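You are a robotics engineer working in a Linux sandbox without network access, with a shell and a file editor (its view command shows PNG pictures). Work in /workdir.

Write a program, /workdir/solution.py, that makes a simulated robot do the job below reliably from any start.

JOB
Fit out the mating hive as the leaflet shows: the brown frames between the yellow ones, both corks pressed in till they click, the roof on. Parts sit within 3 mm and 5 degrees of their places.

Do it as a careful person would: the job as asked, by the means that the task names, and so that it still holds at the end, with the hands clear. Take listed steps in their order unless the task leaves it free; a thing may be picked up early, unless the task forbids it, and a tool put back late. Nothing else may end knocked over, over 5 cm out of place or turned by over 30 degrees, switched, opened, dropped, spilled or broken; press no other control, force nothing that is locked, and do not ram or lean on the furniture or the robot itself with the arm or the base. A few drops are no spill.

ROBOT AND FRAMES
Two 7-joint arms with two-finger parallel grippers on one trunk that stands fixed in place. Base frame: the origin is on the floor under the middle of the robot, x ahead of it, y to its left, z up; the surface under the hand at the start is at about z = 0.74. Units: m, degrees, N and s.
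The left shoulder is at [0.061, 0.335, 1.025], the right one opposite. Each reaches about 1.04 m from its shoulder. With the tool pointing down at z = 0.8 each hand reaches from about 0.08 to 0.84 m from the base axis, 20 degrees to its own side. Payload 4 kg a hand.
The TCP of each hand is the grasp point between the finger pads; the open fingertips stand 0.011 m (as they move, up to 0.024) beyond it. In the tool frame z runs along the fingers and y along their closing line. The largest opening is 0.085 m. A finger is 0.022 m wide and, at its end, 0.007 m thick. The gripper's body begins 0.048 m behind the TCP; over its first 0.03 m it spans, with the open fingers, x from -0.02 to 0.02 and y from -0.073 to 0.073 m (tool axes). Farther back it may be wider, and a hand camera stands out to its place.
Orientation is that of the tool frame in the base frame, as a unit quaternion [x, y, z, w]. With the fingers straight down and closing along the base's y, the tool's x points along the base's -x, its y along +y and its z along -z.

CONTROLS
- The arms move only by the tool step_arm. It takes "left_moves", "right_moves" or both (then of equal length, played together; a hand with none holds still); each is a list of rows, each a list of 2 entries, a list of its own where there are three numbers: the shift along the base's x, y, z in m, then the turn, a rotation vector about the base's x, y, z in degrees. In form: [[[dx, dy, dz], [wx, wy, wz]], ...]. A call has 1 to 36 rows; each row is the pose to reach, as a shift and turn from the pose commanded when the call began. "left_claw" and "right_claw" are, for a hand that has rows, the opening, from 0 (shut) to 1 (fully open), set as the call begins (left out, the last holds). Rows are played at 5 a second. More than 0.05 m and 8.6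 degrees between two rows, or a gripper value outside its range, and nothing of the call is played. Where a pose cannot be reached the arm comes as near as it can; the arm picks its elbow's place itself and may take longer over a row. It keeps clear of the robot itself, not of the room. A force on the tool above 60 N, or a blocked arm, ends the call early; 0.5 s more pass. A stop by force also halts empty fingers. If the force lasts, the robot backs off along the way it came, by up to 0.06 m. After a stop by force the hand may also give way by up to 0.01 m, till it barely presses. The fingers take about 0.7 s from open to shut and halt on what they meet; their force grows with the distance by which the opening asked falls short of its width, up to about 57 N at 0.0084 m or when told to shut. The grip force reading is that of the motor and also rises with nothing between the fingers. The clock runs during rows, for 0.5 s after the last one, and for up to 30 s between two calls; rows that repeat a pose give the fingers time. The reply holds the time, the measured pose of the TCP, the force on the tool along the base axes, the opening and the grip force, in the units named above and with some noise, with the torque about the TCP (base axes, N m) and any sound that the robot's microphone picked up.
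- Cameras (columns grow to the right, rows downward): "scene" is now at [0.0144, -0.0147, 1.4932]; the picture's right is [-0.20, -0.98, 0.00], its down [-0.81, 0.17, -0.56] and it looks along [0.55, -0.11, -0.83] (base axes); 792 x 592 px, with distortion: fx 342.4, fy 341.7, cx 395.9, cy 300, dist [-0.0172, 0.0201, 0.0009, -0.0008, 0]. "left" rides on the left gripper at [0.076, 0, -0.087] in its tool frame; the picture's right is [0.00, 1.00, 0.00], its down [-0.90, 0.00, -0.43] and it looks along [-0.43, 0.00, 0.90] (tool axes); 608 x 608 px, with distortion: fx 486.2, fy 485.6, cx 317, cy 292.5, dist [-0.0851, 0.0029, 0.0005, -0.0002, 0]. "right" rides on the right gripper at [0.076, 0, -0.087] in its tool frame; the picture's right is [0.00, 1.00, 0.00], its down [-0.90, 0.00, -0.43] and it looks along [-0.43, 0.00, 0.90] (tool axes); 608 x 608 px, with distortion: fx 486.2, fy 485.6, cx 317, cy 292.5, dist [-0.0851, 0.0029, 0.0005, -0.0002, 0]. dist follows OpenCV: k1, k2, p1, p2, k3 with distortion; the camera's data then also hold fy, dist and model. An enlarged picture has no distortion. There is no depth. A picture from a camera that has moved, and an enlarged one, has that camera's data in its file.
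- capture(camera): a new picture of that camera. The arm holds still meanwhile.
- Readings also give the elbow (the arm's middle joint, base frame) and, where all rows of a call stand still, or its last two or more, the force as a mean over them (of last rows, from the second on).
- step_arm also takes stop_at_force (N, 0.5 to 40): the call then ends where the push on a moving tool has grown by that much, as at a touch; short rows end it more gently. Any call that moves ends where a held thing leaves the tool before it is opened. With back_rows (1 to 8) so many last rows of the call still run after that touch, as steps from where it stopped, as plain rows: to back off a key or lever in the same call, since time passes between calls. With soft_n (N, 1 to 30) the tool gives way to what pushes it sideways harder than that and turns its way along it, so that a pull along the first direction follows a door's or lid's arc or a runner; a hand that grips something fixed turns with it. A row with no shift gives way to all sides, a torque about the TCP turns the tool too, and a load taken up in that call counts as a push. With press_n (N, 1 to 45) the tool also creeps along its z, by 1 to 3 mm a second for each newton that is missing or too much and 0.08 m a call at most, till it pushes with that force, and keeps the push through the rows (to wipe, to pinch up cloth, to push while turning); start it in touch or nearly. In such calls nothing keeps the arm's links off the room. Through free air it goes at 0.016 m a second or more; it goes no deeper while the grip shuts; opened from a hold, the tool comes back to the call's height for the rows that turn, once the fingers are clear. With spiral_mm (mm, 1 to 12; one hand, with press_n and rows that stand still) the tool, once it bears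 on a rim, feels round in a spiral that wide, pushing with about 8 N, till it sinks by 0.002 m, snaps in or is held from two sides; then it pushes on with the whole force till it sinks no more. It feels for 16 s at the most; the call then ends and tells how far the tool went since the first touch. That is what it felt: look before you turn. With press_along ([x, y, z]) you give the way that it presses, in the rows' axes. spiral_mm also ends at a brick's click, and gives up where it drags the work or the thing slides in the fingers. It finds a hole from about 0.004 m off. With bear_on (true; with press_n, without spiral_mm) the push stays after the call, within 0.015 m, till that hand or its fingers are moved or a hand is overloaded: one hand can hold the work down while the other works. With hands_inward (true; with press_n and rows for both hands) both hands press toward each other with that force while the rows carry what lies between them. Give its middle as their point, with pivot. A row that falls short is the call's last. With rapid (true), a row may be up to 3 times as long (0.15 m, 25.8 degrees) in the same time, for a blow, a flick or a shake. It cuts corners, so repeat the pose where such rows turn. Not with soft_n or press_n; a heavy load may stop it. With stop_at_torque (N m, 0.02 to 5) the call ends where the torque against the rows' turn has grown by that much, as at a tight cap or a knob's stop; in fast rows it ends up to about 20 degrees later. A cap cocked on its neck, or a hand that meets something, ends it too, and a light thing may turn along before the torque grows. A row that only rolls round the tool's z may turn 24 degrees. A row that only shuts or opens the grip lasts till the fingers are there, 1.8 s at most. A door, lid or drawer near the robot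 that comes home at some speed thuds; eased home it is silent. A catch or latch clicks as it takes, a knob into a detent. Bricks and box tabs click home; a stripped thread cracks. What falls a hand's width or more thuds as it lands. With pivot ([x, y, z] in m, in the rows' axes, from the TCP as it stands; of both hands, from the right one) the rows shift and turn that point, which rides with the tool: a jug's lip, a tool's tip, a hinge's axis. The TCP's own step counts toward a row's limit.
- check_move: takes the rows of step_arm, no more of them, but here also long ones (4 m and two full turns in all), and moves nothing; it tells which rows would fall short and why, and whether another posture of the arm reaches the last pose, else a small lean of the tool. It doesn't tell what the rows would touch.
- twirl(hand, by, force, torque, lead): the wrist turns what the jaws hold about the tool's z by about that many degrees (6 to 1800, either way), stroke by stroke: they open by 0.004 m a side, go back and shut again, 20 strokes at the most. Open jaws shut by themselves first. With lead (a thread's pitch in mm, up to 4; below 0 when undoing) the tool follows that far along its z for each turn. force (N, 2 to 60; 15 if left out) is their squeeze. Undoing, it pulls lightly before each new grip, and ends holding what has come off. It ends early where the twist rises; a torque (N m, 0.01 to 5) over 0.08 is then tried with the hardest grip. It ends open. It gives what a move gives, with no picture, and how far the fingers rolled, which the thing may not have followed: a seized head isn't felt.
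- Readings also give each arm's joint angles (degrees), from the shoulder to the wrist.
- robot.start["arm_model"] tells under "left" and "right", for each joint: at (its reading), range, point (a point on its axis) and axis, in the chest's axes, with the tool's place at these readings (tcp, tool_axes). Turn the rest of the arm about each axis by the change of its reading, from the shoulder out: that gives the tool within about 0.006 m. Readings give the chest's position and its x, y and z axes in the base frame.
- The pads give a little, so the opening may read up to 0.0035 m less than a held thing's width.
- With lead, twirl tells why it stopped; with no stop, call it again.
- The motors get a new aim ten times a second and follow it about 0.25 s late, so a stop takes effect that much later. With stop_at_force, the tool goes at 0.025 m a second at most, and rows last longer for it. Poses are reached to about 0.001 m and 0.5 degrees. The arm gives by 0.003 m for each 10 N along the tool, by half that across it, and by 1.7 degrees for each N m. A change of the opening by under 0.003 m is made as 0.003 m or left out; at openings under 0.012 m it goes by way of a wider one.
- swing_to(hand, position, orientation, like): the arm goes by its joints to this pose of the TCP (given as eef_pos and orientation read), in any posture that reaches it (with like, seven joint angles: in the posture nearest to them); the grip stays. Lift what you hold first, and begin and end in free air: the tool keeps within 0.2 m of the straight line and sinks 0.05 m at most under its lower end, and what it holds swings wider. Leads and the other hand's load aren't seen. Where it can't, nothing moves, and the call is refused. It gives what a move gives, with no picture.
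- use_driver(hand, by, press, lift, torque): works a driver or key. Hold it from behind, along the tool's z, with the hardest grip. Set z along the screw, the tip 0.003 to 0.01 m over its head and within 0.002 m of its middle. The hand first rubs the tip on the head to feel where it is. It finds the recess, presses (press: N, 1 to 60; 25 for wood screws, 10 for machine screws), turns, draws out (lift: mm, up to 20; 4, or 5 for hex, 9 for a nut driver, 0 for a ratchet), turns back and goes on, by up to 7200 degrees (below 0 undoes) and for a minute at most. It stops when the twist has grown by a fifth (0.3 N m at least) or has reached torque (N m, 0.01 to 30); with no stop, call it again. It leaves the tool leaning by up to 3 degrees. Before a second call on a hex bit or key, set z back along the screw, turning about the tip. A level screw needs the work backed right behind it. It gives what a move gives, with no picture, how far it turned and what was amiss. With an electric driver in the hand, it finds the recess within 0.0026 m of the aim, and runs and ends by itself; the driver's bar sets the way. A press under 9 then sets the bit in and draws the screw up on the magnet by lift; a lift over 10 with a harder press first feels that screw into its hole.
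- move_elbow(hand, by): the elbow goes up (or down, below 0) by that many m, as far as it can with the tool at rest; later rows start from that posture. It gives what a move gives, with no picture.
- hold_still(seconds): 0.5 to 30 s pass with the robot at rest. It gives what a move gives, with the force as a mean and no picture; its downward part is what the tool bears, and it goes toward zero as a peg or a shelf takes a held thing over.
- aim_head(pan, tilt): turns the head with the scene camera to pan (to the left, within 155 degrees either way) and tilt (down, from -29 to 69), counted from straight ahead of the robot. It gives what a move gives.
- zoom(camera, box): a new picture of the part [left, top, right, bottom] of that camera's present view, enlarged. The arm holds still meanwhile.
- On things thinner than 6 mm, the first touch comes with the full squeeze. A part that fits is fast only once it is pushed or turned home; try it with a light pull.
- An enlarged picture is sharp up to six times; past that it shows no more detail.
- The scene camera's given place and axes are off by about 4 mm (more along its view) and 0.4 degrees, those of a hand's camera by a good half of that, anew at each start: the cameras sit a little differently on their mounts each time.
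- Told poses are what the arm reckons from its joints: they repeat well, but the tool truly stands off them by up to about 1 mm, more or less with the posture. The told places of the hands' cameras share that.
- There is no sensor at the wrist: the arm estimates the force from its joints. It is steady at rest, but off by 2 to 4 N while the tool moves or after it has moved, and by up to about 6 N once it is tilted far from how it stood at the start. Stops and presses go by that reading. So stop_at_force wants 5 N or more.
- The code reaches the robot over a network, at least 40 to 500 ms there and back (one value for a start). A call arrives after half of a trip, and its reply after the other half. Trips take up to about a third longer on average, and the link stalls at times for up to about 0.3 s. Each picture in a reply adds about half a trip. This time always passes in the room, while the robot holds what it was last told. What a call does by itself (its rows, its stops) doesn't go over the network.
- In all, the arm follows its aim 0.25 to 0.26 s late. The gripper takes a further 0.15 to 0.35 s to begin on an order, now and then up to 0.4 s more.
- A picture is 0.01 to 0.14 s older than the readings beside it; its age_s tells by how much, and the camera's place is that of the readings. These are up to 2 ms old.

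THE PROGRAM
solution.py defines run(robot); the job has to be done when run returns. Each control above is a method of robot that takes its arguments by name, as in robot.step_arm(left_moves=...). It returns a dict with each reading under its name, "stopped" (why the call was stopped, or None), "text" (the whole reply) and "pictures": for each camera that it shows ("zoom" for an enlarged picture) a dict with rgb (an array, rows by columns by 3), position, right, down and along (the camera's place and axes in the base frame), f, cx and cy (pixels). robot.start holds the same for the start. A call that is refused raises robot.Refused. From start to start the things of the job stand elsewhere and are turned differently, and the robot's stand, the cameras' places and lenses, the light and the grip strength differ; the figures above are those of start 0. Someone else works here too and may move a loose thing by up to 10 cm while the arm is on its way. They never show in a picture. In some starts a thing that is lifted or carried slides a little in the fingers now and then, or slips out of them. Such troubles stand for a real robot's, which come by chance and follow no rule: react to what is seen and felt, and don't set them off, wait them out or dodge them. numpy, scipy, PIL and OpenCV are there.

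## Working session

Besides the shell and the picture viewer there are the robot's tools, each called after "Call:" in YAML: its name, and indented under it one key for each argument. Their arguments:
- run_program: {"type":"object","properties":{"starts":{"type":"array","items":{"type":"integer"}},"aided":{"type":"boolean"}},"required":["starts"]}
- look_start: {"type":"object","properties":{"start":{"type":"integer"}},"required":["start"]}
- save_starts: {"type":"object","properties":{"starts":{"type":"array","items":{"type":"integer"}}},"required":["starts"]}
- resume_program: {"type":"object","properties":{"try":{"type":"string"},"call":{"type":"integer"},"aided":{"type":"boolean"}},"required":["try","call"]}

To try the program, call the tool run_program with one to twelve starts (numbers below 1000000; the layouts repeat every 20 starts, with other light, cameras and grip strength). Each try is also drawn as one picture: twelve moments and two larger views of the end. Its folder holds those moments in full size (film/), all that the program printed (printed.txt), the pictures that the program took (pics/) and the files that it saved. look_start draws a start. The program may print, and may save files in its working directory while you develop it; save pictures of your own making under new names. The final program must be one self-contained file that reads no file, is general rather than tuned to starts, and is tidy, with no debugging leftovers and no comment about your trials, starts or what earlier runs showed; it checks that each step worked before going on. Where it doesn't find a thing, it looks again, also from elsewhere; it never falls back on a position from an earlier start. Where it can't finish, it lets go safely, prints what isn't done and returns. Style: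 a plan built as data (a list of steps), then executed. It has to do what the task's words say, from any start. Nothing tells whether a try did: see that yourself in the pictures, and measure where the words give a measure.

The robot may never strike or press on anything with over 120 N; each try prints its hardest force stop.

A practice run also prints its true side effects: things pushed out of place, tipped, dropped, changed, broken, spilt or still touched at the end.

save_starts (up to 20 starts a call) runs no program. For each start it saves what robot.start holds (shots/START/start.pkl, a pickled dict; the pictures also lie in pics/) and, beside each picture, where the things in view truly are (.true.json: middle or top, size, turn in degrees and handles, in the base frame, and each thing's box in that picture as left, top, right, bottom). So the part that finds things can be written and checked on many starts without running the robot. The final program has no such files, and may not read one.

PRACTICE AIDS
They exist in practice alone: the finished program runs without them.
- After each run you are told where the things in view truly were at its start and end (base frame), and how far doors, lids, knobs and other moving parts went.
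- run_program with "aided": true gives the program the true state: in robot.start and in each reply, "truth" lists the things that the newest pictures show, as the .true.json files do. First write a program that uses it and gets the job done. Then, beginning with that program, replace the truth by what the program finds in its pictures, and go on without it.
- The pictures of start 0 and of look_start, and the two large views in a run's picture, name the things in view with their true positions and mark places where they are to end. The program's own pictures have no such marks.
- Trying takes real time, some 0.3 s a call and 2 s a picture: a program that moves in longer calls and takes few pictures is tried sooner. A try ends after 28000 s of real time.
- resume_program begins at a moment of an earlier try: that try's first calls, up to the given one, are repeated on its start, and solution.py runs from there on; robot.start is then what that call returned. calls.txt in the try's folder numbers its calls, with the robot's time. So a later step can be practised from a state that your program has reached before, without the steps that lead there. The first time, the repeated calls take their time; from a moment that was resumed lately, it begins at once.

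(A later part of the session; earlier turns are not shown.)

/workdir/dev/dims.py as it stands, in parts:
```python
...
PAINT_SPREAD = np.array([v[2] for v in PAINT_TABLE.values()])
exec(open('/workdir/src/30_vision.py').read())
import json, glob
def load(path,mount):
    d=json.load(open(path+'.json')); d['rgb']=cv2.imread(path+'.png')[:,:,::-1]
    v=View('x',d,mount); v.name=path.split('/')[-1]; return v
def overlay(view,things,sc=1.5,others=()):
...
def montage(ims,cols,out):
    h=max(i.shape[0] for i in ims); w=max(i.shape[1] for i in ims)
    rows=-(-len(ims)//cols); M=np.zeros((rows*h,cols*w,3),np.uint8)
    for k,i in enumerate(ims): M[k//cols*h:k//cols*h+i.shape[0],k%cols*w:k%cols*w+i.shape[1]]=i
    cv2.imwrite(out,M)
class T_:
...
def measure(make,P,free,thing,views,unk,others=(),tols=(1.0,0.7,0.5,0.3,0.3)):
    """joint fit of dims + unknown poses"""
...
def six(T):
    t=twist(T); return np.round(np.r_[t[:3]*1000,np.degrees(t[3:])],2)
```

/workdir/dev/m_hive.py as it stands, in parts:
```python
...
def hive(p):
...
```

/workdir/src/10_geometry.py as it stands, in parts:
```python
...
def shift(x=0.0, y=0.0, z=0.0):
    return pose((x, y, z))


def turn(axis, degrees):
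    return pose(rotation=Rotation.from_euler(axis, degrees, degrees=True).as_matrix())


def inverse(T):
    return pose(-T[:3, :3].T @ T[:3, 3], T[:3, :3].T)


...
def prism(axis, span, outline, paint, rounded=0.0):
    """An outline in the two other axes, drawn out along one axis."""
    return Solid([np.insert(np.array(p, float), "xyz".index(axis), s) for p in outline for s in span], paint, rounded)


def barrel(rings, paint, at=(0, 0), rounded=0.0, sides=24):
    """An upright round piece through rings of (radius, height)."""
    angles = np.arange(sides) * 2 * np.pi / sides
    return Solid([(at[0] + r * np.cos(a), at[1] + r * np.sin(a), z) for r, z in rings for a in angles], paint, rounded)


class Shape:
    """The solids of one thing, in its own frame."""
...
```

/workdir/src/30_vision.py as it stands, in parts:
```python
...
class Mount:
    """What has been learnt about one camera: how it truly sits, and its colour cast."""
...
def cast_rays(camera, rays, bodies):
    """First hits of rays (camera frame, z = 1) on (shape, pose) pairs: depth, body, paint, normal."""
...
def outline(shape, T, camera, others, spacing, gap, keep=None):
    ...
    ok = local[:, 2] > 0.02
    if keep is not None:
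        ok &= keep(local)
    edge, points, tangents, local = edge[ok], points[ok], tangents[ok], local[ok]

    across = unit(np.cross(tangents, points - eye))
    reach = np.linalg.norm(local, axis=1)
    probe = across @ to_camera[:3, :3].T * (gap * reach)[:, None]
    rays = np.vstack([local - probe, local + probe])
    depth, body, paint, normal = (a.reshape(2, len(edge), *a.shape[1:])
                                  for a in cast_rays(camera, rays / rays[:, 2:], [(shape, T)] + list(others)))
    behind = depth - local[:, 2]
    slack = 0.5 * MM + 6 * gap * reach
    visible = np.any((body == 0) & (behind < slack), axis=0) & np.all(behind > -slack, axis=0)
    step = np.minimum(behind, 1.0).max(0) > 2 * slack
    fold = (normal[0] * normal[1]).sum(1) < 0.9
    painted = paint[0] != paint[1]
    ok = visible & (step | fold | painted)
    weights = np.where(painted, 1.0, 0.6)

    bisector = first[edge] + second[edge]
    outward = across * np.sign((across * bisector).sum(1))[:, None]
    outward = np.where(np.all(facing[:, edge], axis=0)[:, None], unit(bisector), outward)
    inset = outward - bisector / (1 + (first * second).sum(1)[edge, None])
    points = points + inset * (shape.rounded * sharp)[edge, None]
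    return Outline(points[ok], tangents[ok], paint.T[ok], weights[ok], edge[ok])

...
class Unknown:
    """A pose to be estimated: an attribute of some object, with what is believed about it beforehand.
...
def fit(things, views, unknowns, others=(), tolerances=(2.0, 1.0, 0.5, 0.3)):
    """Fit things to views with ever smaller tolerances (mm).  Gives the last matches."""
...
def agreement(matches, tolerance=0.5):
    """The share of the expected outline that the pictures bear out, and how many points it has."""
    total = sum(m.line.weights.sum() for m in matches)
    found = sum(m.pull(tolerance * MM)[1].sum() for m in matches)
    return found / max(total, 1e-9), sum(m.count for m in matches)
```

View /tmp/a.png

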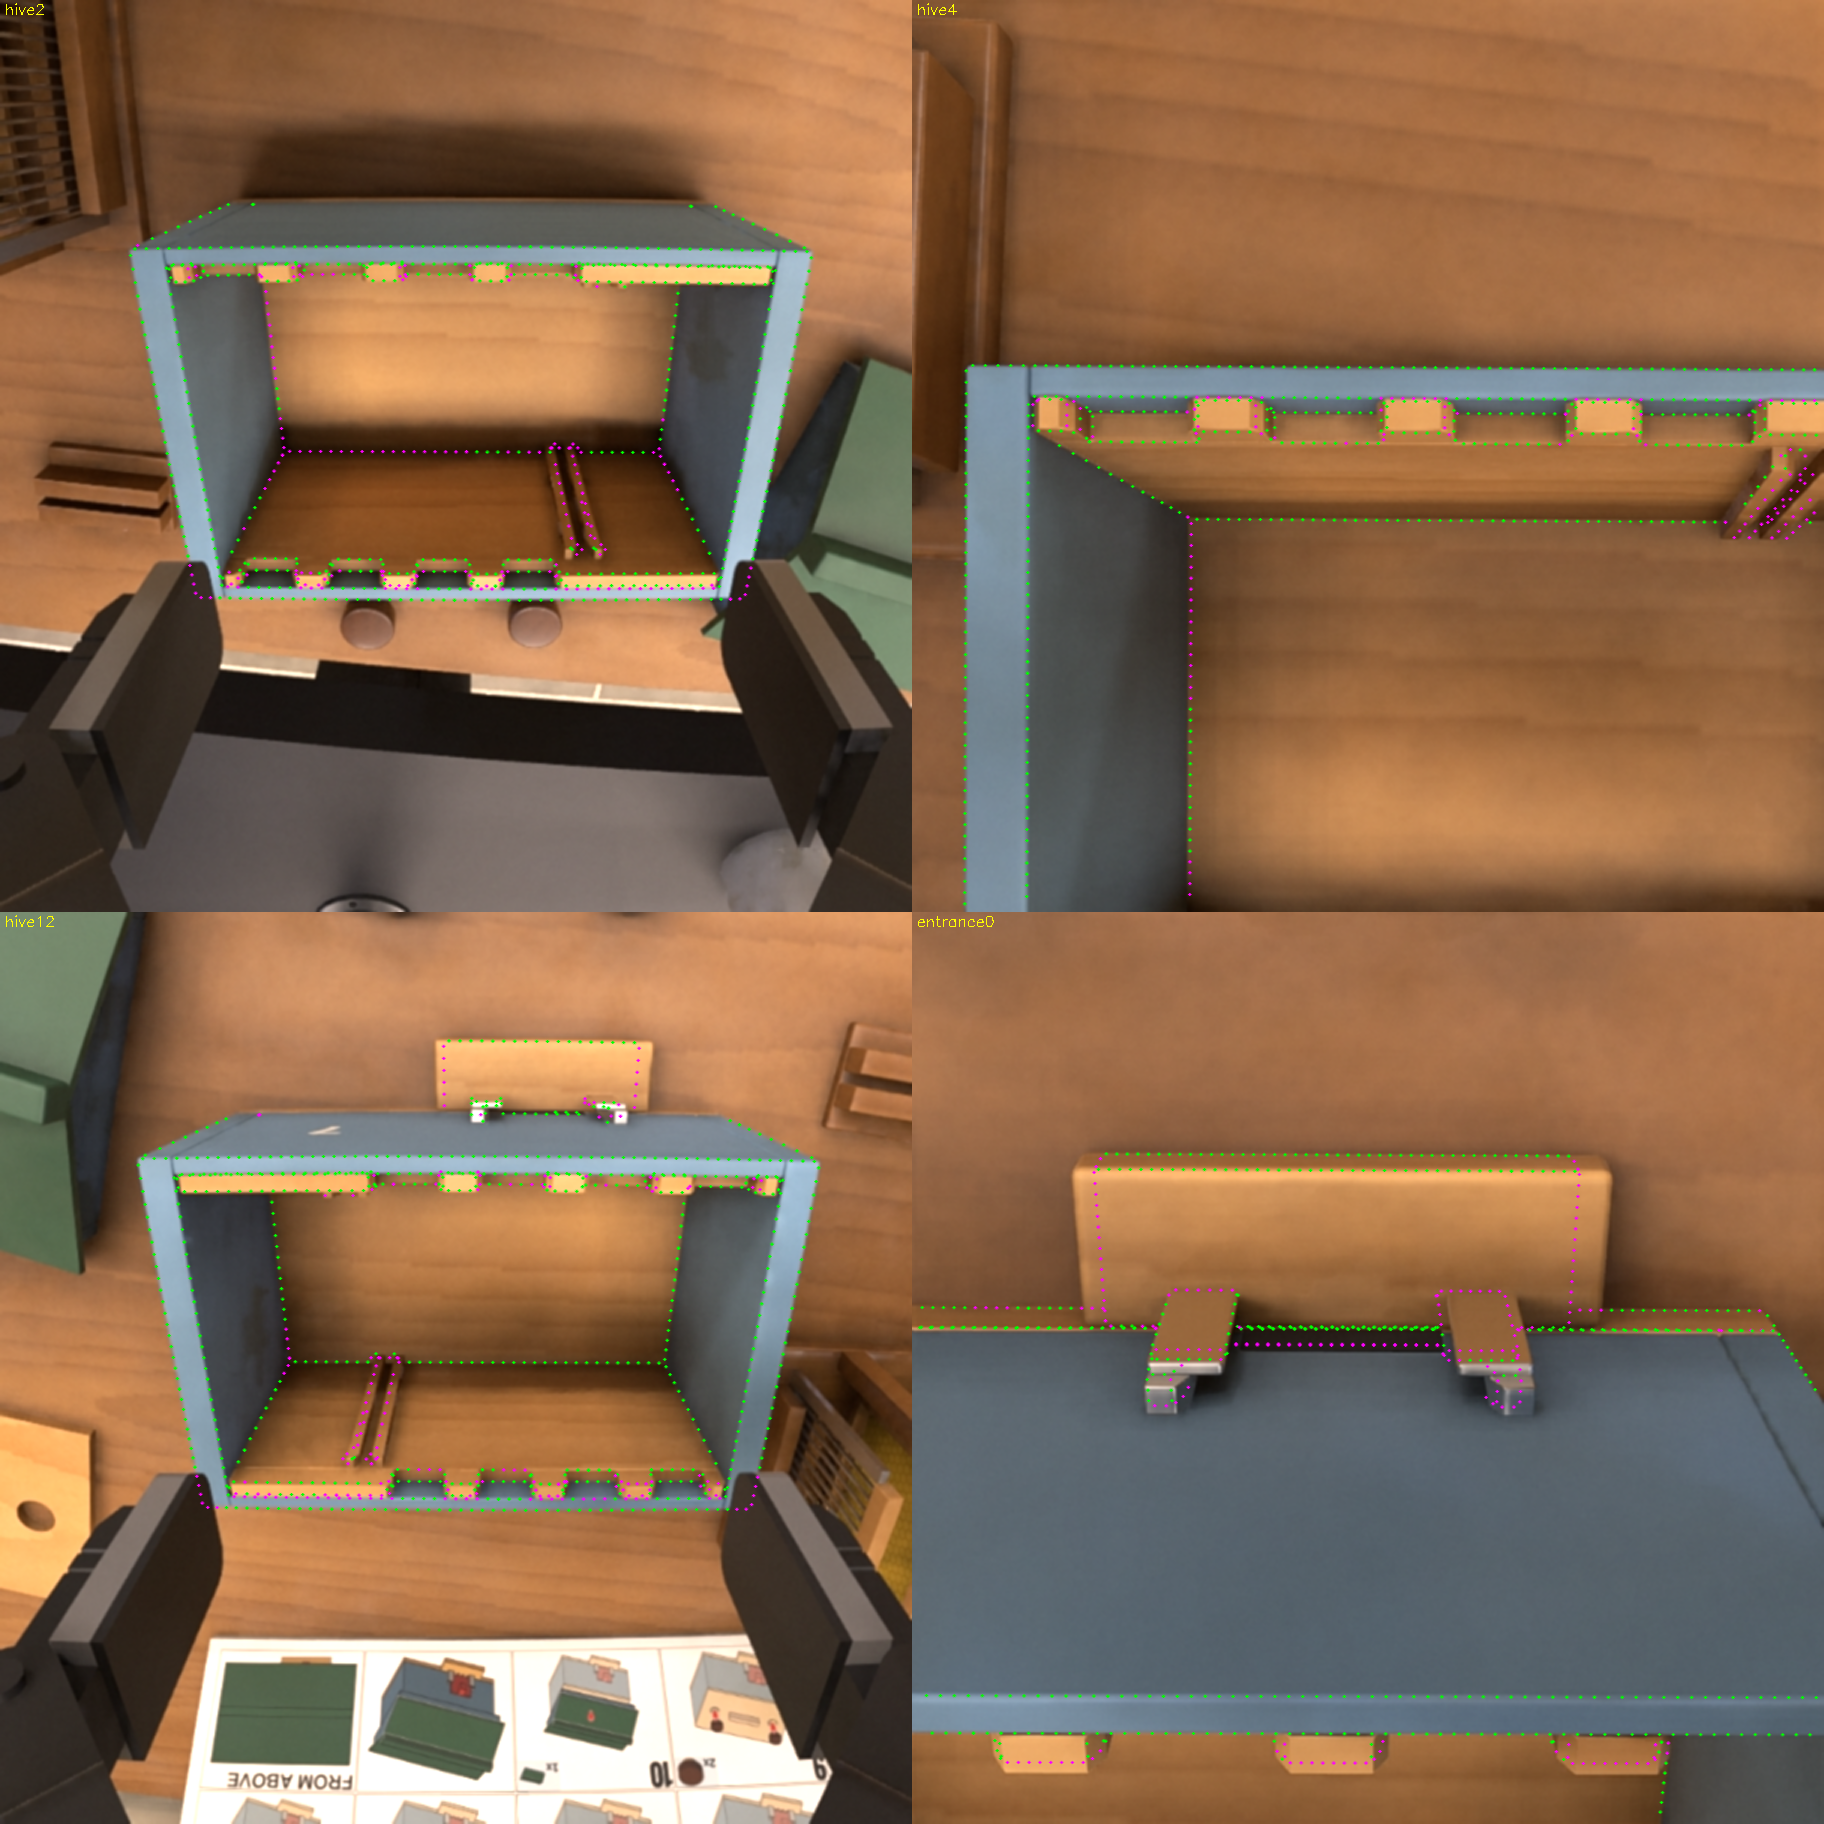

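```bash
cd /workdir; cat > dev/m_hive2.py <<'EOF'
exec(open('/workdir/dev/m_hive.py').read().split("if __name__")[0])
mount=Mount(); mount.error=np.load('dev/mount_left.npy')
views=[load(f'/workdir/geo/hive{i}',mount) for i in range(13)]+[load('/workdir/geo/entrance0',mount)]
ev=[load(f'/workdir/geo/entrance{i}',mount) for i in range(1,5)]
P.update(top=124,aw=50,ex=-30,ro=33,li=20,ltop=40,rtop=47,ri=26,rc=28,htop=20,gx=49,gi=3.5,go=6.5,gtop=112,ry=5.5,ly=7.5)
h=T_(hive(NS(**P)),np.load('dev/hive_pose.npy'))
for v in ev:
    best=None
    for dx in (0,2,4):
        v.nudge=inverse(v.told@mount.error)@shift(-dx*MM,0,0)@v.told@mount.error
        ms=fit([h],[v],[Unknown(v,'nudge',(2,2,2,.3,.3,.3))]); a=agreement(ms)[0]
        if best is None or a>best[0]: best=(a,v.nudge.copy())
    v.nudge=best[1]; print(v.name,best[0],six(v.nudge))
unk=[Unknown(h,'pose',(5,5,0.3,0.02,0.02,2)),Unknown(mount,'error',(3,3,3,.3,.3,.3),expected=np.eye(4))]+[Unknown(v,'nudge',(.5,.5,.5,.1,.1,.1)) for v in views]+[Unknown(v,'nudge',(1,1,1,.2,.2,.2)) for v in ev]
free=[k for k in P if k!='r']
P=measure(hive,P,free,h,views+ev,unk)
P=measure(hive,P,free,h,views+ev,unk,tols=(0.5,0.3,0.2))
print(six(h.pose),six(mount.error))
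np.save('/workdir/dev/mount_left.npy',mount.error)
montage([overlay(v,[h],1.4) for v in (views[4],views[7],ev[0],ev[3])],2,'/tmp/a.png')
EOF
time python3 dev/m_hive2.py
```

```text
entrance1 0.6187588249048656 [-0.08 -0.6   1.21  0.51  0.04 -0.09]
entrance2 0.6260787902276563 [-1.59 -1.97  2.33  0.16  0.41 -0.21]
entrance3 0.7520260775552344 [-0.16 -3.14  0.42 -0.01  0.04  0.33]
entrance4 0.7046726203082965 [ 2.59 -0.94  1.16  0.12 -0.01  0.39]
floor=11.42(0.12) ix=102.72(0.05) wy=65.97(0.03) iy=60.14(0.04) ledge=111.95(0.16) s0=-84.12(0.11) pitch=36.06(0.05) hs=10.87(0.10) top=124.11(0.10) cv=4.19(0.66) ch=1.83(0.12) gx=49.46(0.12) gi=5.04(0.14) go=5.20(0.16) gy=55.06(0.14) gtop=112.17(0.86) ex=-30.08(0.11) li=19.94(0.09) ro=32.95(0.08) ry=5.73(0.12) ly=7.71(0.11) ltop=42.95(0.21) ri=25.88(0.25) rc=27.80(0.18) rtop=47.37(0.21) rv=3.73(1.05) aw=49.74(0.08) al=32.09(0.08) hw=19.13(0.21) htop=21.37(0.15) agree 0.71
floor=11.56(0.10) ix=102.70(0.04) wy=65.96(0.03) iy=60.12(0.03) ledge=111.98(0.14) s0=-84.11(0.09) pitch=36.06(0.05) hs=10.86(0.08) top=124.14(0.08) cv=4.01(0.59) ch=1.87(0.10) gx=49.45(0.11) gi=5.04(0.13) go=5.19(0.14) gy=55.08(0.13) gtop=112.29(0.78) ex=-30.06(0.09) li=19.94(0.07) ro=32.96(0.07) ry=5.65(0.10) ly=7.80(0.09) ltop=43.25(0.17) ri=25.80(0.16) rc=27.81(0.14) rtop=47.40(0.17) rv=4.17(0.61) aw=49.73(0.07) al=32.02(0.07) hw=19.13(0.16) htop=21.43(0.12) agree 0.71
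[ 4.7143e+02 -3.0590e+01  7.4029e+02  1.0000e-02  0.0000e+00 -8.3380e+01] [ 0.51 -1.03  1.42  0.04  0.16  0.04]
real	0m6.524s
user	0m8.361s
sys	0m0.125s
```

View /tmp/a.png

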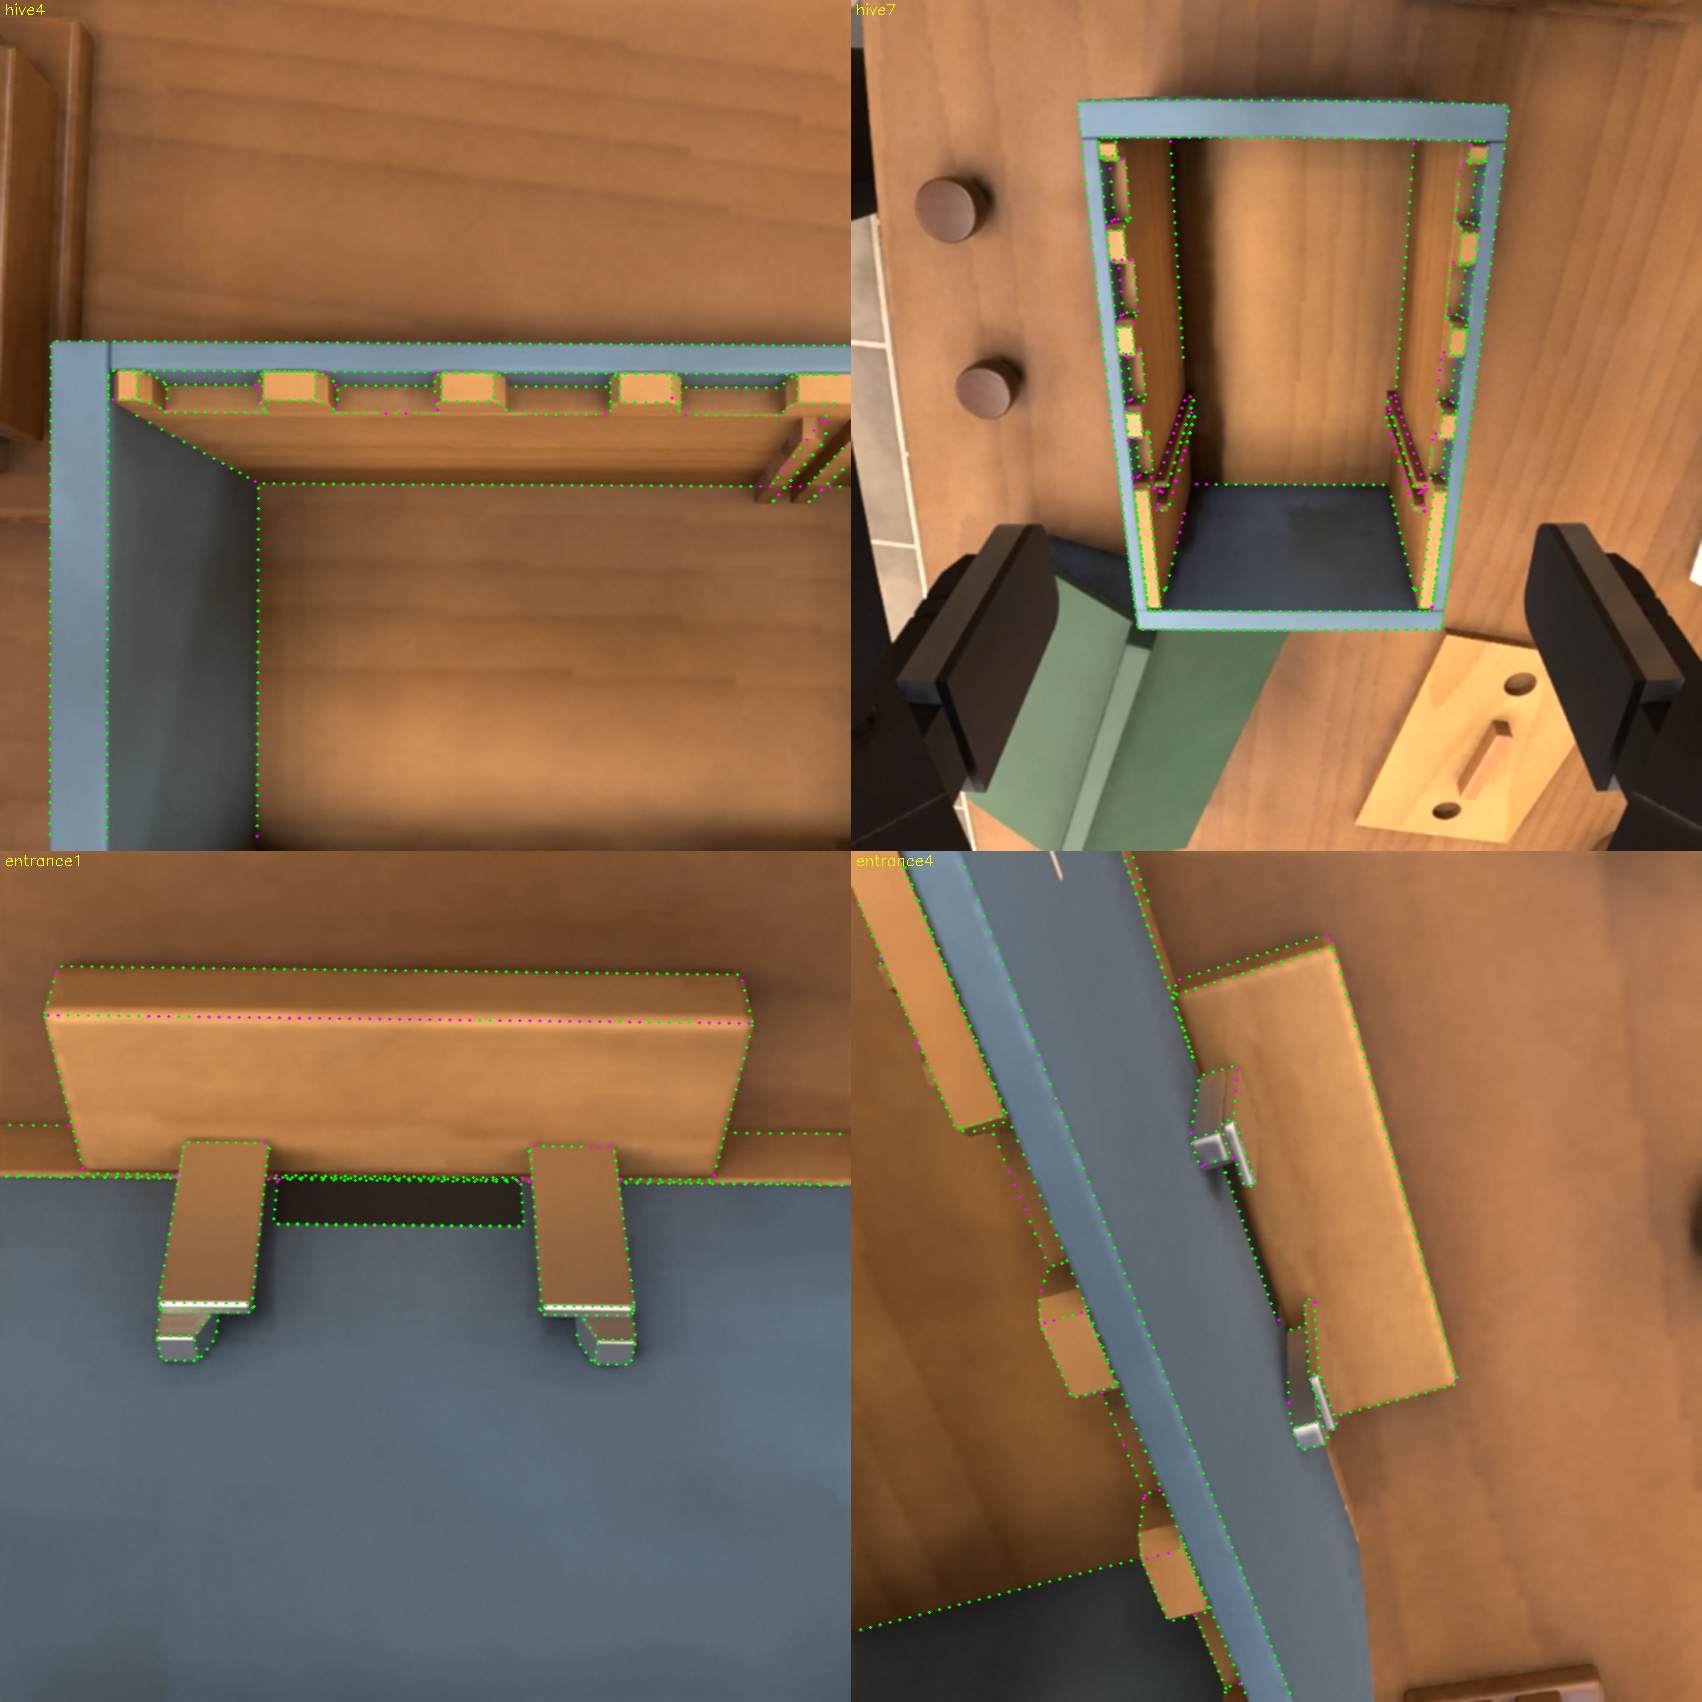

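```bash
cd /workdir; cat > dev/m_parts.py <<'EOF'
exec(open('/workdir/dev/m_hive.py').read().split("if __name__")[0])
np.set_printoptions(suppress=True)
mount=Mount(); mount.error=np.load('dev/mount_left.npy')
out=[]
def do(name,make,P,T,n,show,free=None,mt=mount,others=(),extra=(),spread=(5,5,0.5,0.02,0.02,2),tols=(3,2,1)):
    views=[load(f'/workdir/geo/{name}{i}',mt) for i in n]
    t=T_(make(NS(**P)),T)
    unk=[Unknown(t,'pose',spread)]+list(extra)
    fit([t],views,unk,others,tolerances=tols)
    unk+=[Unknown(v,'nudge',(.5,.5,.5,.1,.1,.1)) for v in views]
    print(name)
    P=measure(make,P,free or list(P),t,views,unk,others,tols=(1.5,1,0.7,0.5,0.3,0.3))
    print('   ',six(t.pose))
    out.extend(overlay(views[i],[t],0.8,others) for i in show)
    return t
def gate(p):
    s=[box((-25,25),(-p.t,0),(p.nh,62),'red'),box((-p.tw,p.tw),(-22,-p.t),(p.tz,p.tt),'red',1.5)]
    for k in (-1,1): s+=[box((k*p.a,k*p.b),(-p.t,0),(0,p.nh),'red'),box((k*p.c,k*25),(-p.t,0),(0,p.nh),'red')]
    return Shape(s)
def rest(p):
    return Shape([box((-35,35),(-25,25),(0,p.b),'wood',1)]+[box((-35,35),(k*p.i,k*p.o),(p.b,26),'wood',0.7) for k in (-1,1)])
def cork(p):
    return Shape([barrel([(16.5,p.z),(16.5,22)],'brown',rounded=1.0),barrel([(p.r0,0),(p.r,p.c),(p.r,p.z)],'wood')])
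def floatm(p):
    return Shape([box((-17,17),(-26,26),(0,p.b),'wood',1),barrel([(p.rs,p.b),(p.rs,p.z)],'wood',sides=16),barrel([(p.r,p.z),(p.r,102)],'red',rounded=1,sides=16)])
def feeder(p):
    s=[box((-22,22),(-58,58),(0,3),'green')]
    for k in (-1,1):
        s+=[prism('z',(0,100),[(k*p.ix,-58),(k*p.ix,58),(k*22,55),(k*22,-55)],'green',0.5),box((-p.ix,p.ix),(k*p.iy,k*58),(0,100),'green',0.5),box((-p.ix,p.ix),(k*p.d0,k*p.d1),(3,p.dt),'green',0.3)]
    return Shape(s)
if __name__=='__main__':
    lay=turn('x',66.8); 
    T=shift(0.374,0.28,0.745)@turn('z',-69)@lay@shift(0,0.011,-0.031)
    do('gate',gate,dict(t=4,nh=7,tw=7,tz=42,tt=61.5,a=4,b=8,c=16),T,range(5),(0,2,4),spread=(3,3,3,1,1,1))
    do('rest',rest,dict(b=6,i=3,o=14),shift(0.36,0.165,0.74)@turn('z',-90),range(3),(2,))
    do('cork',cork,dict(z=8,r=12,r0=10,c=3),shift(0.29,0.012,0.74),range(2),(0,))
    do('float',floatm,dict(b=10,rs=3,z=86,r=7),shift(0.343,0.391,0.74)@turn('z',136),range(3),(1,))
    do('feeder',feeder,dict(ix=19.5,iy=55.5,d0=29,d1=33,dt=99.5),shift(0.481,0.492,0.74)@turn('z',-91),range(3),(0,1))
    P.update(floor=12,ledge=112,s0=-84,top=124,cv=4,ch=2,gy=55,gtop=112,ex=-30,li=20,ro=33,ry=5.7,ly=7.8,ltop=43.3,ri=25.8,rc=27.8,rtop=47.4,rv=4,aw=50,hw=19,htop=21.5)
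    for gx in (47,):
        P.update(gx=gx,gi=3,go=7)
        do('hive',hive,P,np.load('dev/hive_pose.npy'),range(13),(),free=['gx','gi','go','gy','gtop','floor'],tols=(1,))
    montage(out,4,'/tmp/a.png')
EOF
python3 dev/m_parts.py
```

```text
gate
t=4.05(0.12) nh=7.96(0.18) tw=7.00(0.12) tz=44.32(0.68) tt=61.69(0.19) a=3.94(0.14) b=8.02(0.16) c=15.93(0.19) agree 0.46
    [405.94 291.18 744.62  58.43 -40.36 -60.76]
rest
b=7.59(0.21) i=2.79(0.06) o=14.02(0.07) agree 0.58
    [360.76 164.78 740.5    0.     0.   -89.98]
cork
z=7.93(0.22) r=12.41(0.54) r0=9.71(0.35) c=3.40(0.44) agree 0.60
    [291.09  11.72 740.29   0.    -0.    -0.48]
float
b=10.97(0.26) rs=2.87(0.10) z=86.90(0.42) r=6.93(0.11) agree 0.64
    [343.53 390.07 739.94   0.    -0.   136.24]
feeder
ix=19.34(0.08) iy=55.54(0.13) d0=28.26(0.12) d1=32.11(0.12) dt=99.88(0.37) agree 0.58
    [481.25 490.74 740.04   0.     0.   -90.66]
hive
gx=47.06(0.11) gi=2.62(0.14) go=7.66(0.13) gy=55.06(0.13) gtop=111.88(0.61) floor=12.50(0.19) agree 0.70
    [471.33 -30.57 740.47   0.     0.   -83.38]
```

View /tmp/a.png

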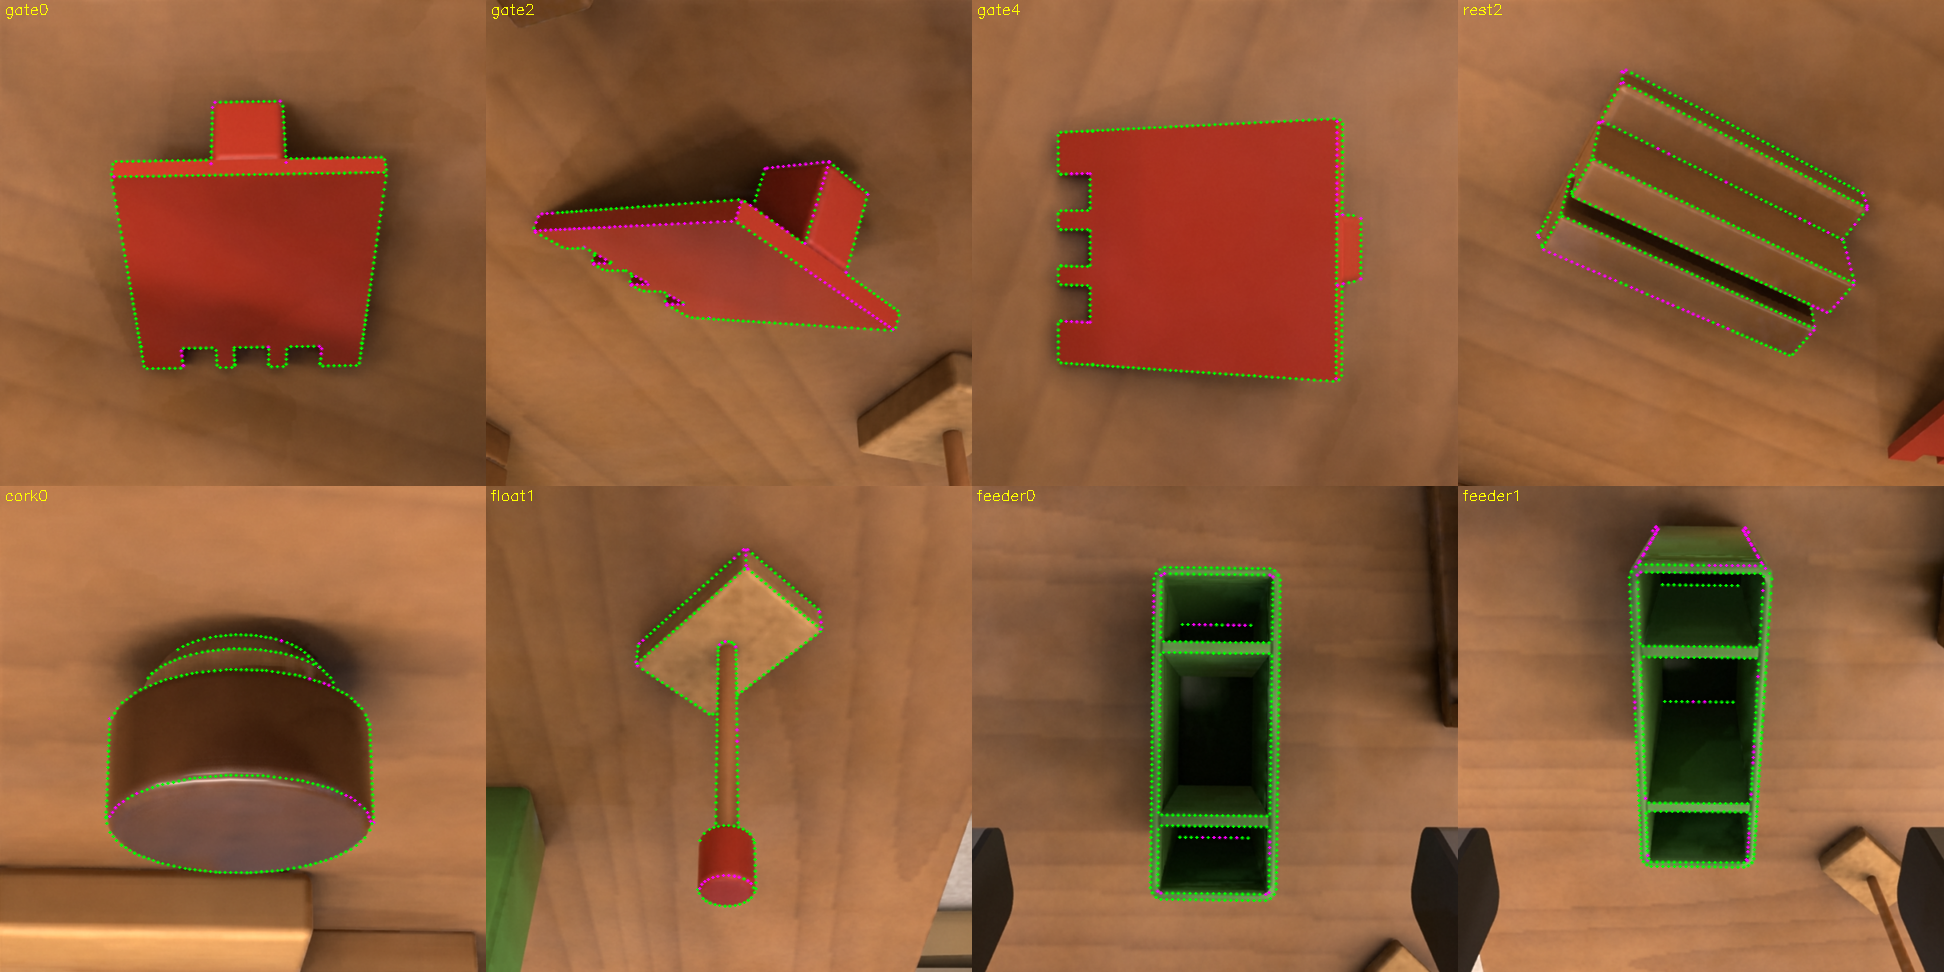

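```bash
cd /workdir; python3 - <<'EOF'
s=open('src/30_vision.py').read()
a=s.index("    rays = np.vstack([local - probe, local + probe])"); b=s.index("    weights = np.where(painted")
s=s[:a]+'''    rays = np.stack([local - probe, local + probe, local]) / local[:, 2:]
    rays /= rays[..., 2:]
    depth, body, paint, normal = (a.reshape(3, len(edge), *a.shape[1:])
                                  for a in cast_rays(camera, rays.reshape(-1, 3), [(shape, T)] + list(others)))
    open_to_view = depth[2] > local[:, 2] - 0.4 * MM
    depth, body, paint, normal = np.minimum(depth[:2], 9.0), body[:2], paint[:2], normal[:2]
    adjoins = (body >= 0) & (np.abs(((rays[:2] * depth[..., None] - local) * normal).sum(2)) < 0.3 * MM)
    visible = open_to_view & np.any(adjoins & (body == 0), axis=0) & np.all(adjoins | (depth > local[:, 2]), axis=0)
    step = ~np.all(adjoins, axis=0)
    fold = (normal[0] * normal[1]).sum(1) < 0.9
    painted = paint[0] != paint[1]
    ok = visible & (step | fold | painted)
'''+s[b:]
s=s.replace("np.stack([local - probe, local + probe, local]) / local[:, 2:]","np.stack([local - probe, local + probe, local])")
open('src/30_vision.py','w').write(s)
EOF
cat > dev/m_parts2.py <<'EOF'
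exec(open('/workdir/dev/m_parts.py').read().split("if __name__=='__main__':\n    lay")[0])
def frame_solids(p,x,z,comb,label):
    s=[box((x-10,x+10),(-65,65),(z+92,z+102),'wood',0.7),box((x-p.lw,x+p.lw),(-p.ll,p.ll),(z+102,z+102.2),label),
       box((x-p.sw,x+p.sw),(-p.so,p.so),(z,z+p.bt),'wood',0.5),box((x-comb,x+comb),(-p.si,p.si),(z+p.bt,z+92),label)]
    s+=[box((x-p.sw,x+p.sw),(k*p.si,k*p.so),(z+p.bt,z+92),'wood',0.5) for k in (-1,1)]
    return s
def holder(p):
    s=[box((-120,120),(-72,72),(0,p.base),'wood',1)]
    c=[p.x0+50*i for i in range(4)]
    for i,x in enumerate(c): s+=frame_solids(p,x,20,p.cb if i<2 else p.cy,'brown' if i<2 else 'yellow')
    for k in (-1,1):
        s.append(box((-120,p.xe),(k*66,k*72),(112,124),'wood',0.5))
        s.append(box((-120,p.xe),(k*60,k*72),(p.rb,112),'wood',0.5))
        spans=[(-120,c[0]-11,0,1)]+[(c[i]+11,c[i+1]-11,1,1) for i in range(3)]+[(c[3]+11,p.xe,1,0)]
        for a,b,ca,cb in spans: s.append(prism('y',(k*60,k*66),[(a,112),(b,112),(b,120),(b-cb*2,124),(a+ca*2,124),(a,120)],'wood'))
        s+=[box((-120,-120+p.lg),(k*60,k*72),(p.base,p.rb),'wood',0.5),box((p.xe-p.lg,p.xe),(k*60,k*72),(p.base,p.rb),'wood',0.5)]
        s.append(box((p.gx+k*p.gi,p.gx+k*p.go),(-p.gl,p.gl),(p.base,p.gh),'wood',0.7))
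        s.append(box((p.gx-2,p.gx+2),(k*p.ri,k*59),(12,p.rt),'metal'))
    s.append(box((p.gx-4+p.lean,p.gx+4+p.lean),(-p.tl,p.tl),(p.tb,122),'wood',0.7))
    return Shape(s)
t=do('holder',holder,dict(lw=6,ll=20,sw=10,so=55,si=47,bt=8,cb=8,cy=2,base=12,x0=-90,xe=79,rb=100,lg=12,gx=101.5,gi=3,go=11,gl=45,gh=40,ri=52,rt=112,lean=0.5,tl=54,tb=112),shift(0.564,0.259,0.74)@turn('z',-86),range(5),(0,1,3,4),tols=(2,1))
sm=Mount(); v=load('/workdir/runs/003_start1/pics/009_zoom',sm)
fit([t],[v],[Unknown(sm,'error',(4,4,6,.4,.4,.4))],tolerances=(6,4,2,1,0.5)); print(six(sm.error))
out.append(overlay(v,[t],0.8)[:,60:546])
def board(p):
    return Shape([box((-114.5,114.5),(-72,72),(0,p.t),'wood'),box((-p.hl,p.hl),(-p.hw,p.hw),(p.t,24),'wood',1)]+[barrel([(p.r,p.t),(p.r,p.t+0.1)],'brown',at=(k*p.x,0)) for k in (-1,1)])
def roof(p):
    s=[box((-132.5,132.5),(-p.rw,p.rw),(50,83),'moss',0.7),box((-p.sx,p.sx),(-p.sy,p.sy),(0,p.sh),'blue',0.5)]
    s.append(prism('x',(-p.sx,p.sx),[(-p.sy,p.sh),(p.sy,p.sh),(0,p.zr-4)],'blue'))
    for k in (-1,1): s.append(prism('x',(-132.5,132.5),[(0,p.zr),(0,p.zr-p.th),(k*(p.ey-p.eb),p.ze-p.th),(k*p.ey,p.ze)],'moss',0.3))
    return Shape(s)
rm=Mount(); ex=[Unknown(rm,'error',(2,2,2,.2,.2,.2))]
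do('board',board,dict(t=6,hl=40,hw=7,r=12.5,x=76),shift(0.665,-0.368,0.74)@turn('z',83),range(3),(2,),mt=rm,extra=ex)
do('roof',roof,dict(rw=7,sx=124,sy=81,sh=24,zr=66,th=4,ey=92,eb=1,ze=30),shift(0.377,-0.335,0.74)@turn('z',-102),range(5),(3,4),mt=rm,extra=ex)
print(six(rm.error))
montage(out,4,'/tmp/a.png')
EOF
python3 dev/m_parts2.py
```

```text
holder
lw=5.99(0.05) ll=20.01(0.11) sw=8.99(0.18) so=52.89(0.20) si=47.09(0.19) bt=4.64(0.88) cb=9.43(0.20) cy=0.68(0.26) base=12.80(0.65) x0=-89.96(0.14) xe=80.01(0.22) rb=96.54(0.30) lg=13.64(0.33) gx=102.99(0.17) gi=2.95(0.14) go=11.99(0.20) gl=44.15(0.61) gh=39.95(0.59) ri=50.41(0.28) rt=111.62(0.93) lean=-2.58(0.14) tl=52.93(0.29) tb=121.47(2.00) agree 0.61
    [564.17 258.82 740.47   0.     0.   -85.71]
[ 1.   -1.64 -1.74  0.04 -0.03  0.28]
board
t=8.36(0.61) hl=39.71(0.43) hw=6.49(0.16) r=12.59(0.10) x=79.07(0.14) agree 0.73
    [ 667.68 -368.23  740.14   -0.     -0.     83.16]
roof
rw=7.02(0.11) sx=124.29(0.33) sy=82.07(0.38) sh=24.00(2.00) zr=68.42(0.79) th=5.74(0.42) ey=92.09(0.18) eb=0.34(0.60) ze=32.26(0.41) agree 0.54
    [ 379.05 -335.61  740.09    0.     -0.   -102.38]
[-0.41 -1.53  0.86 -0.09 -0.06  0.05]
```

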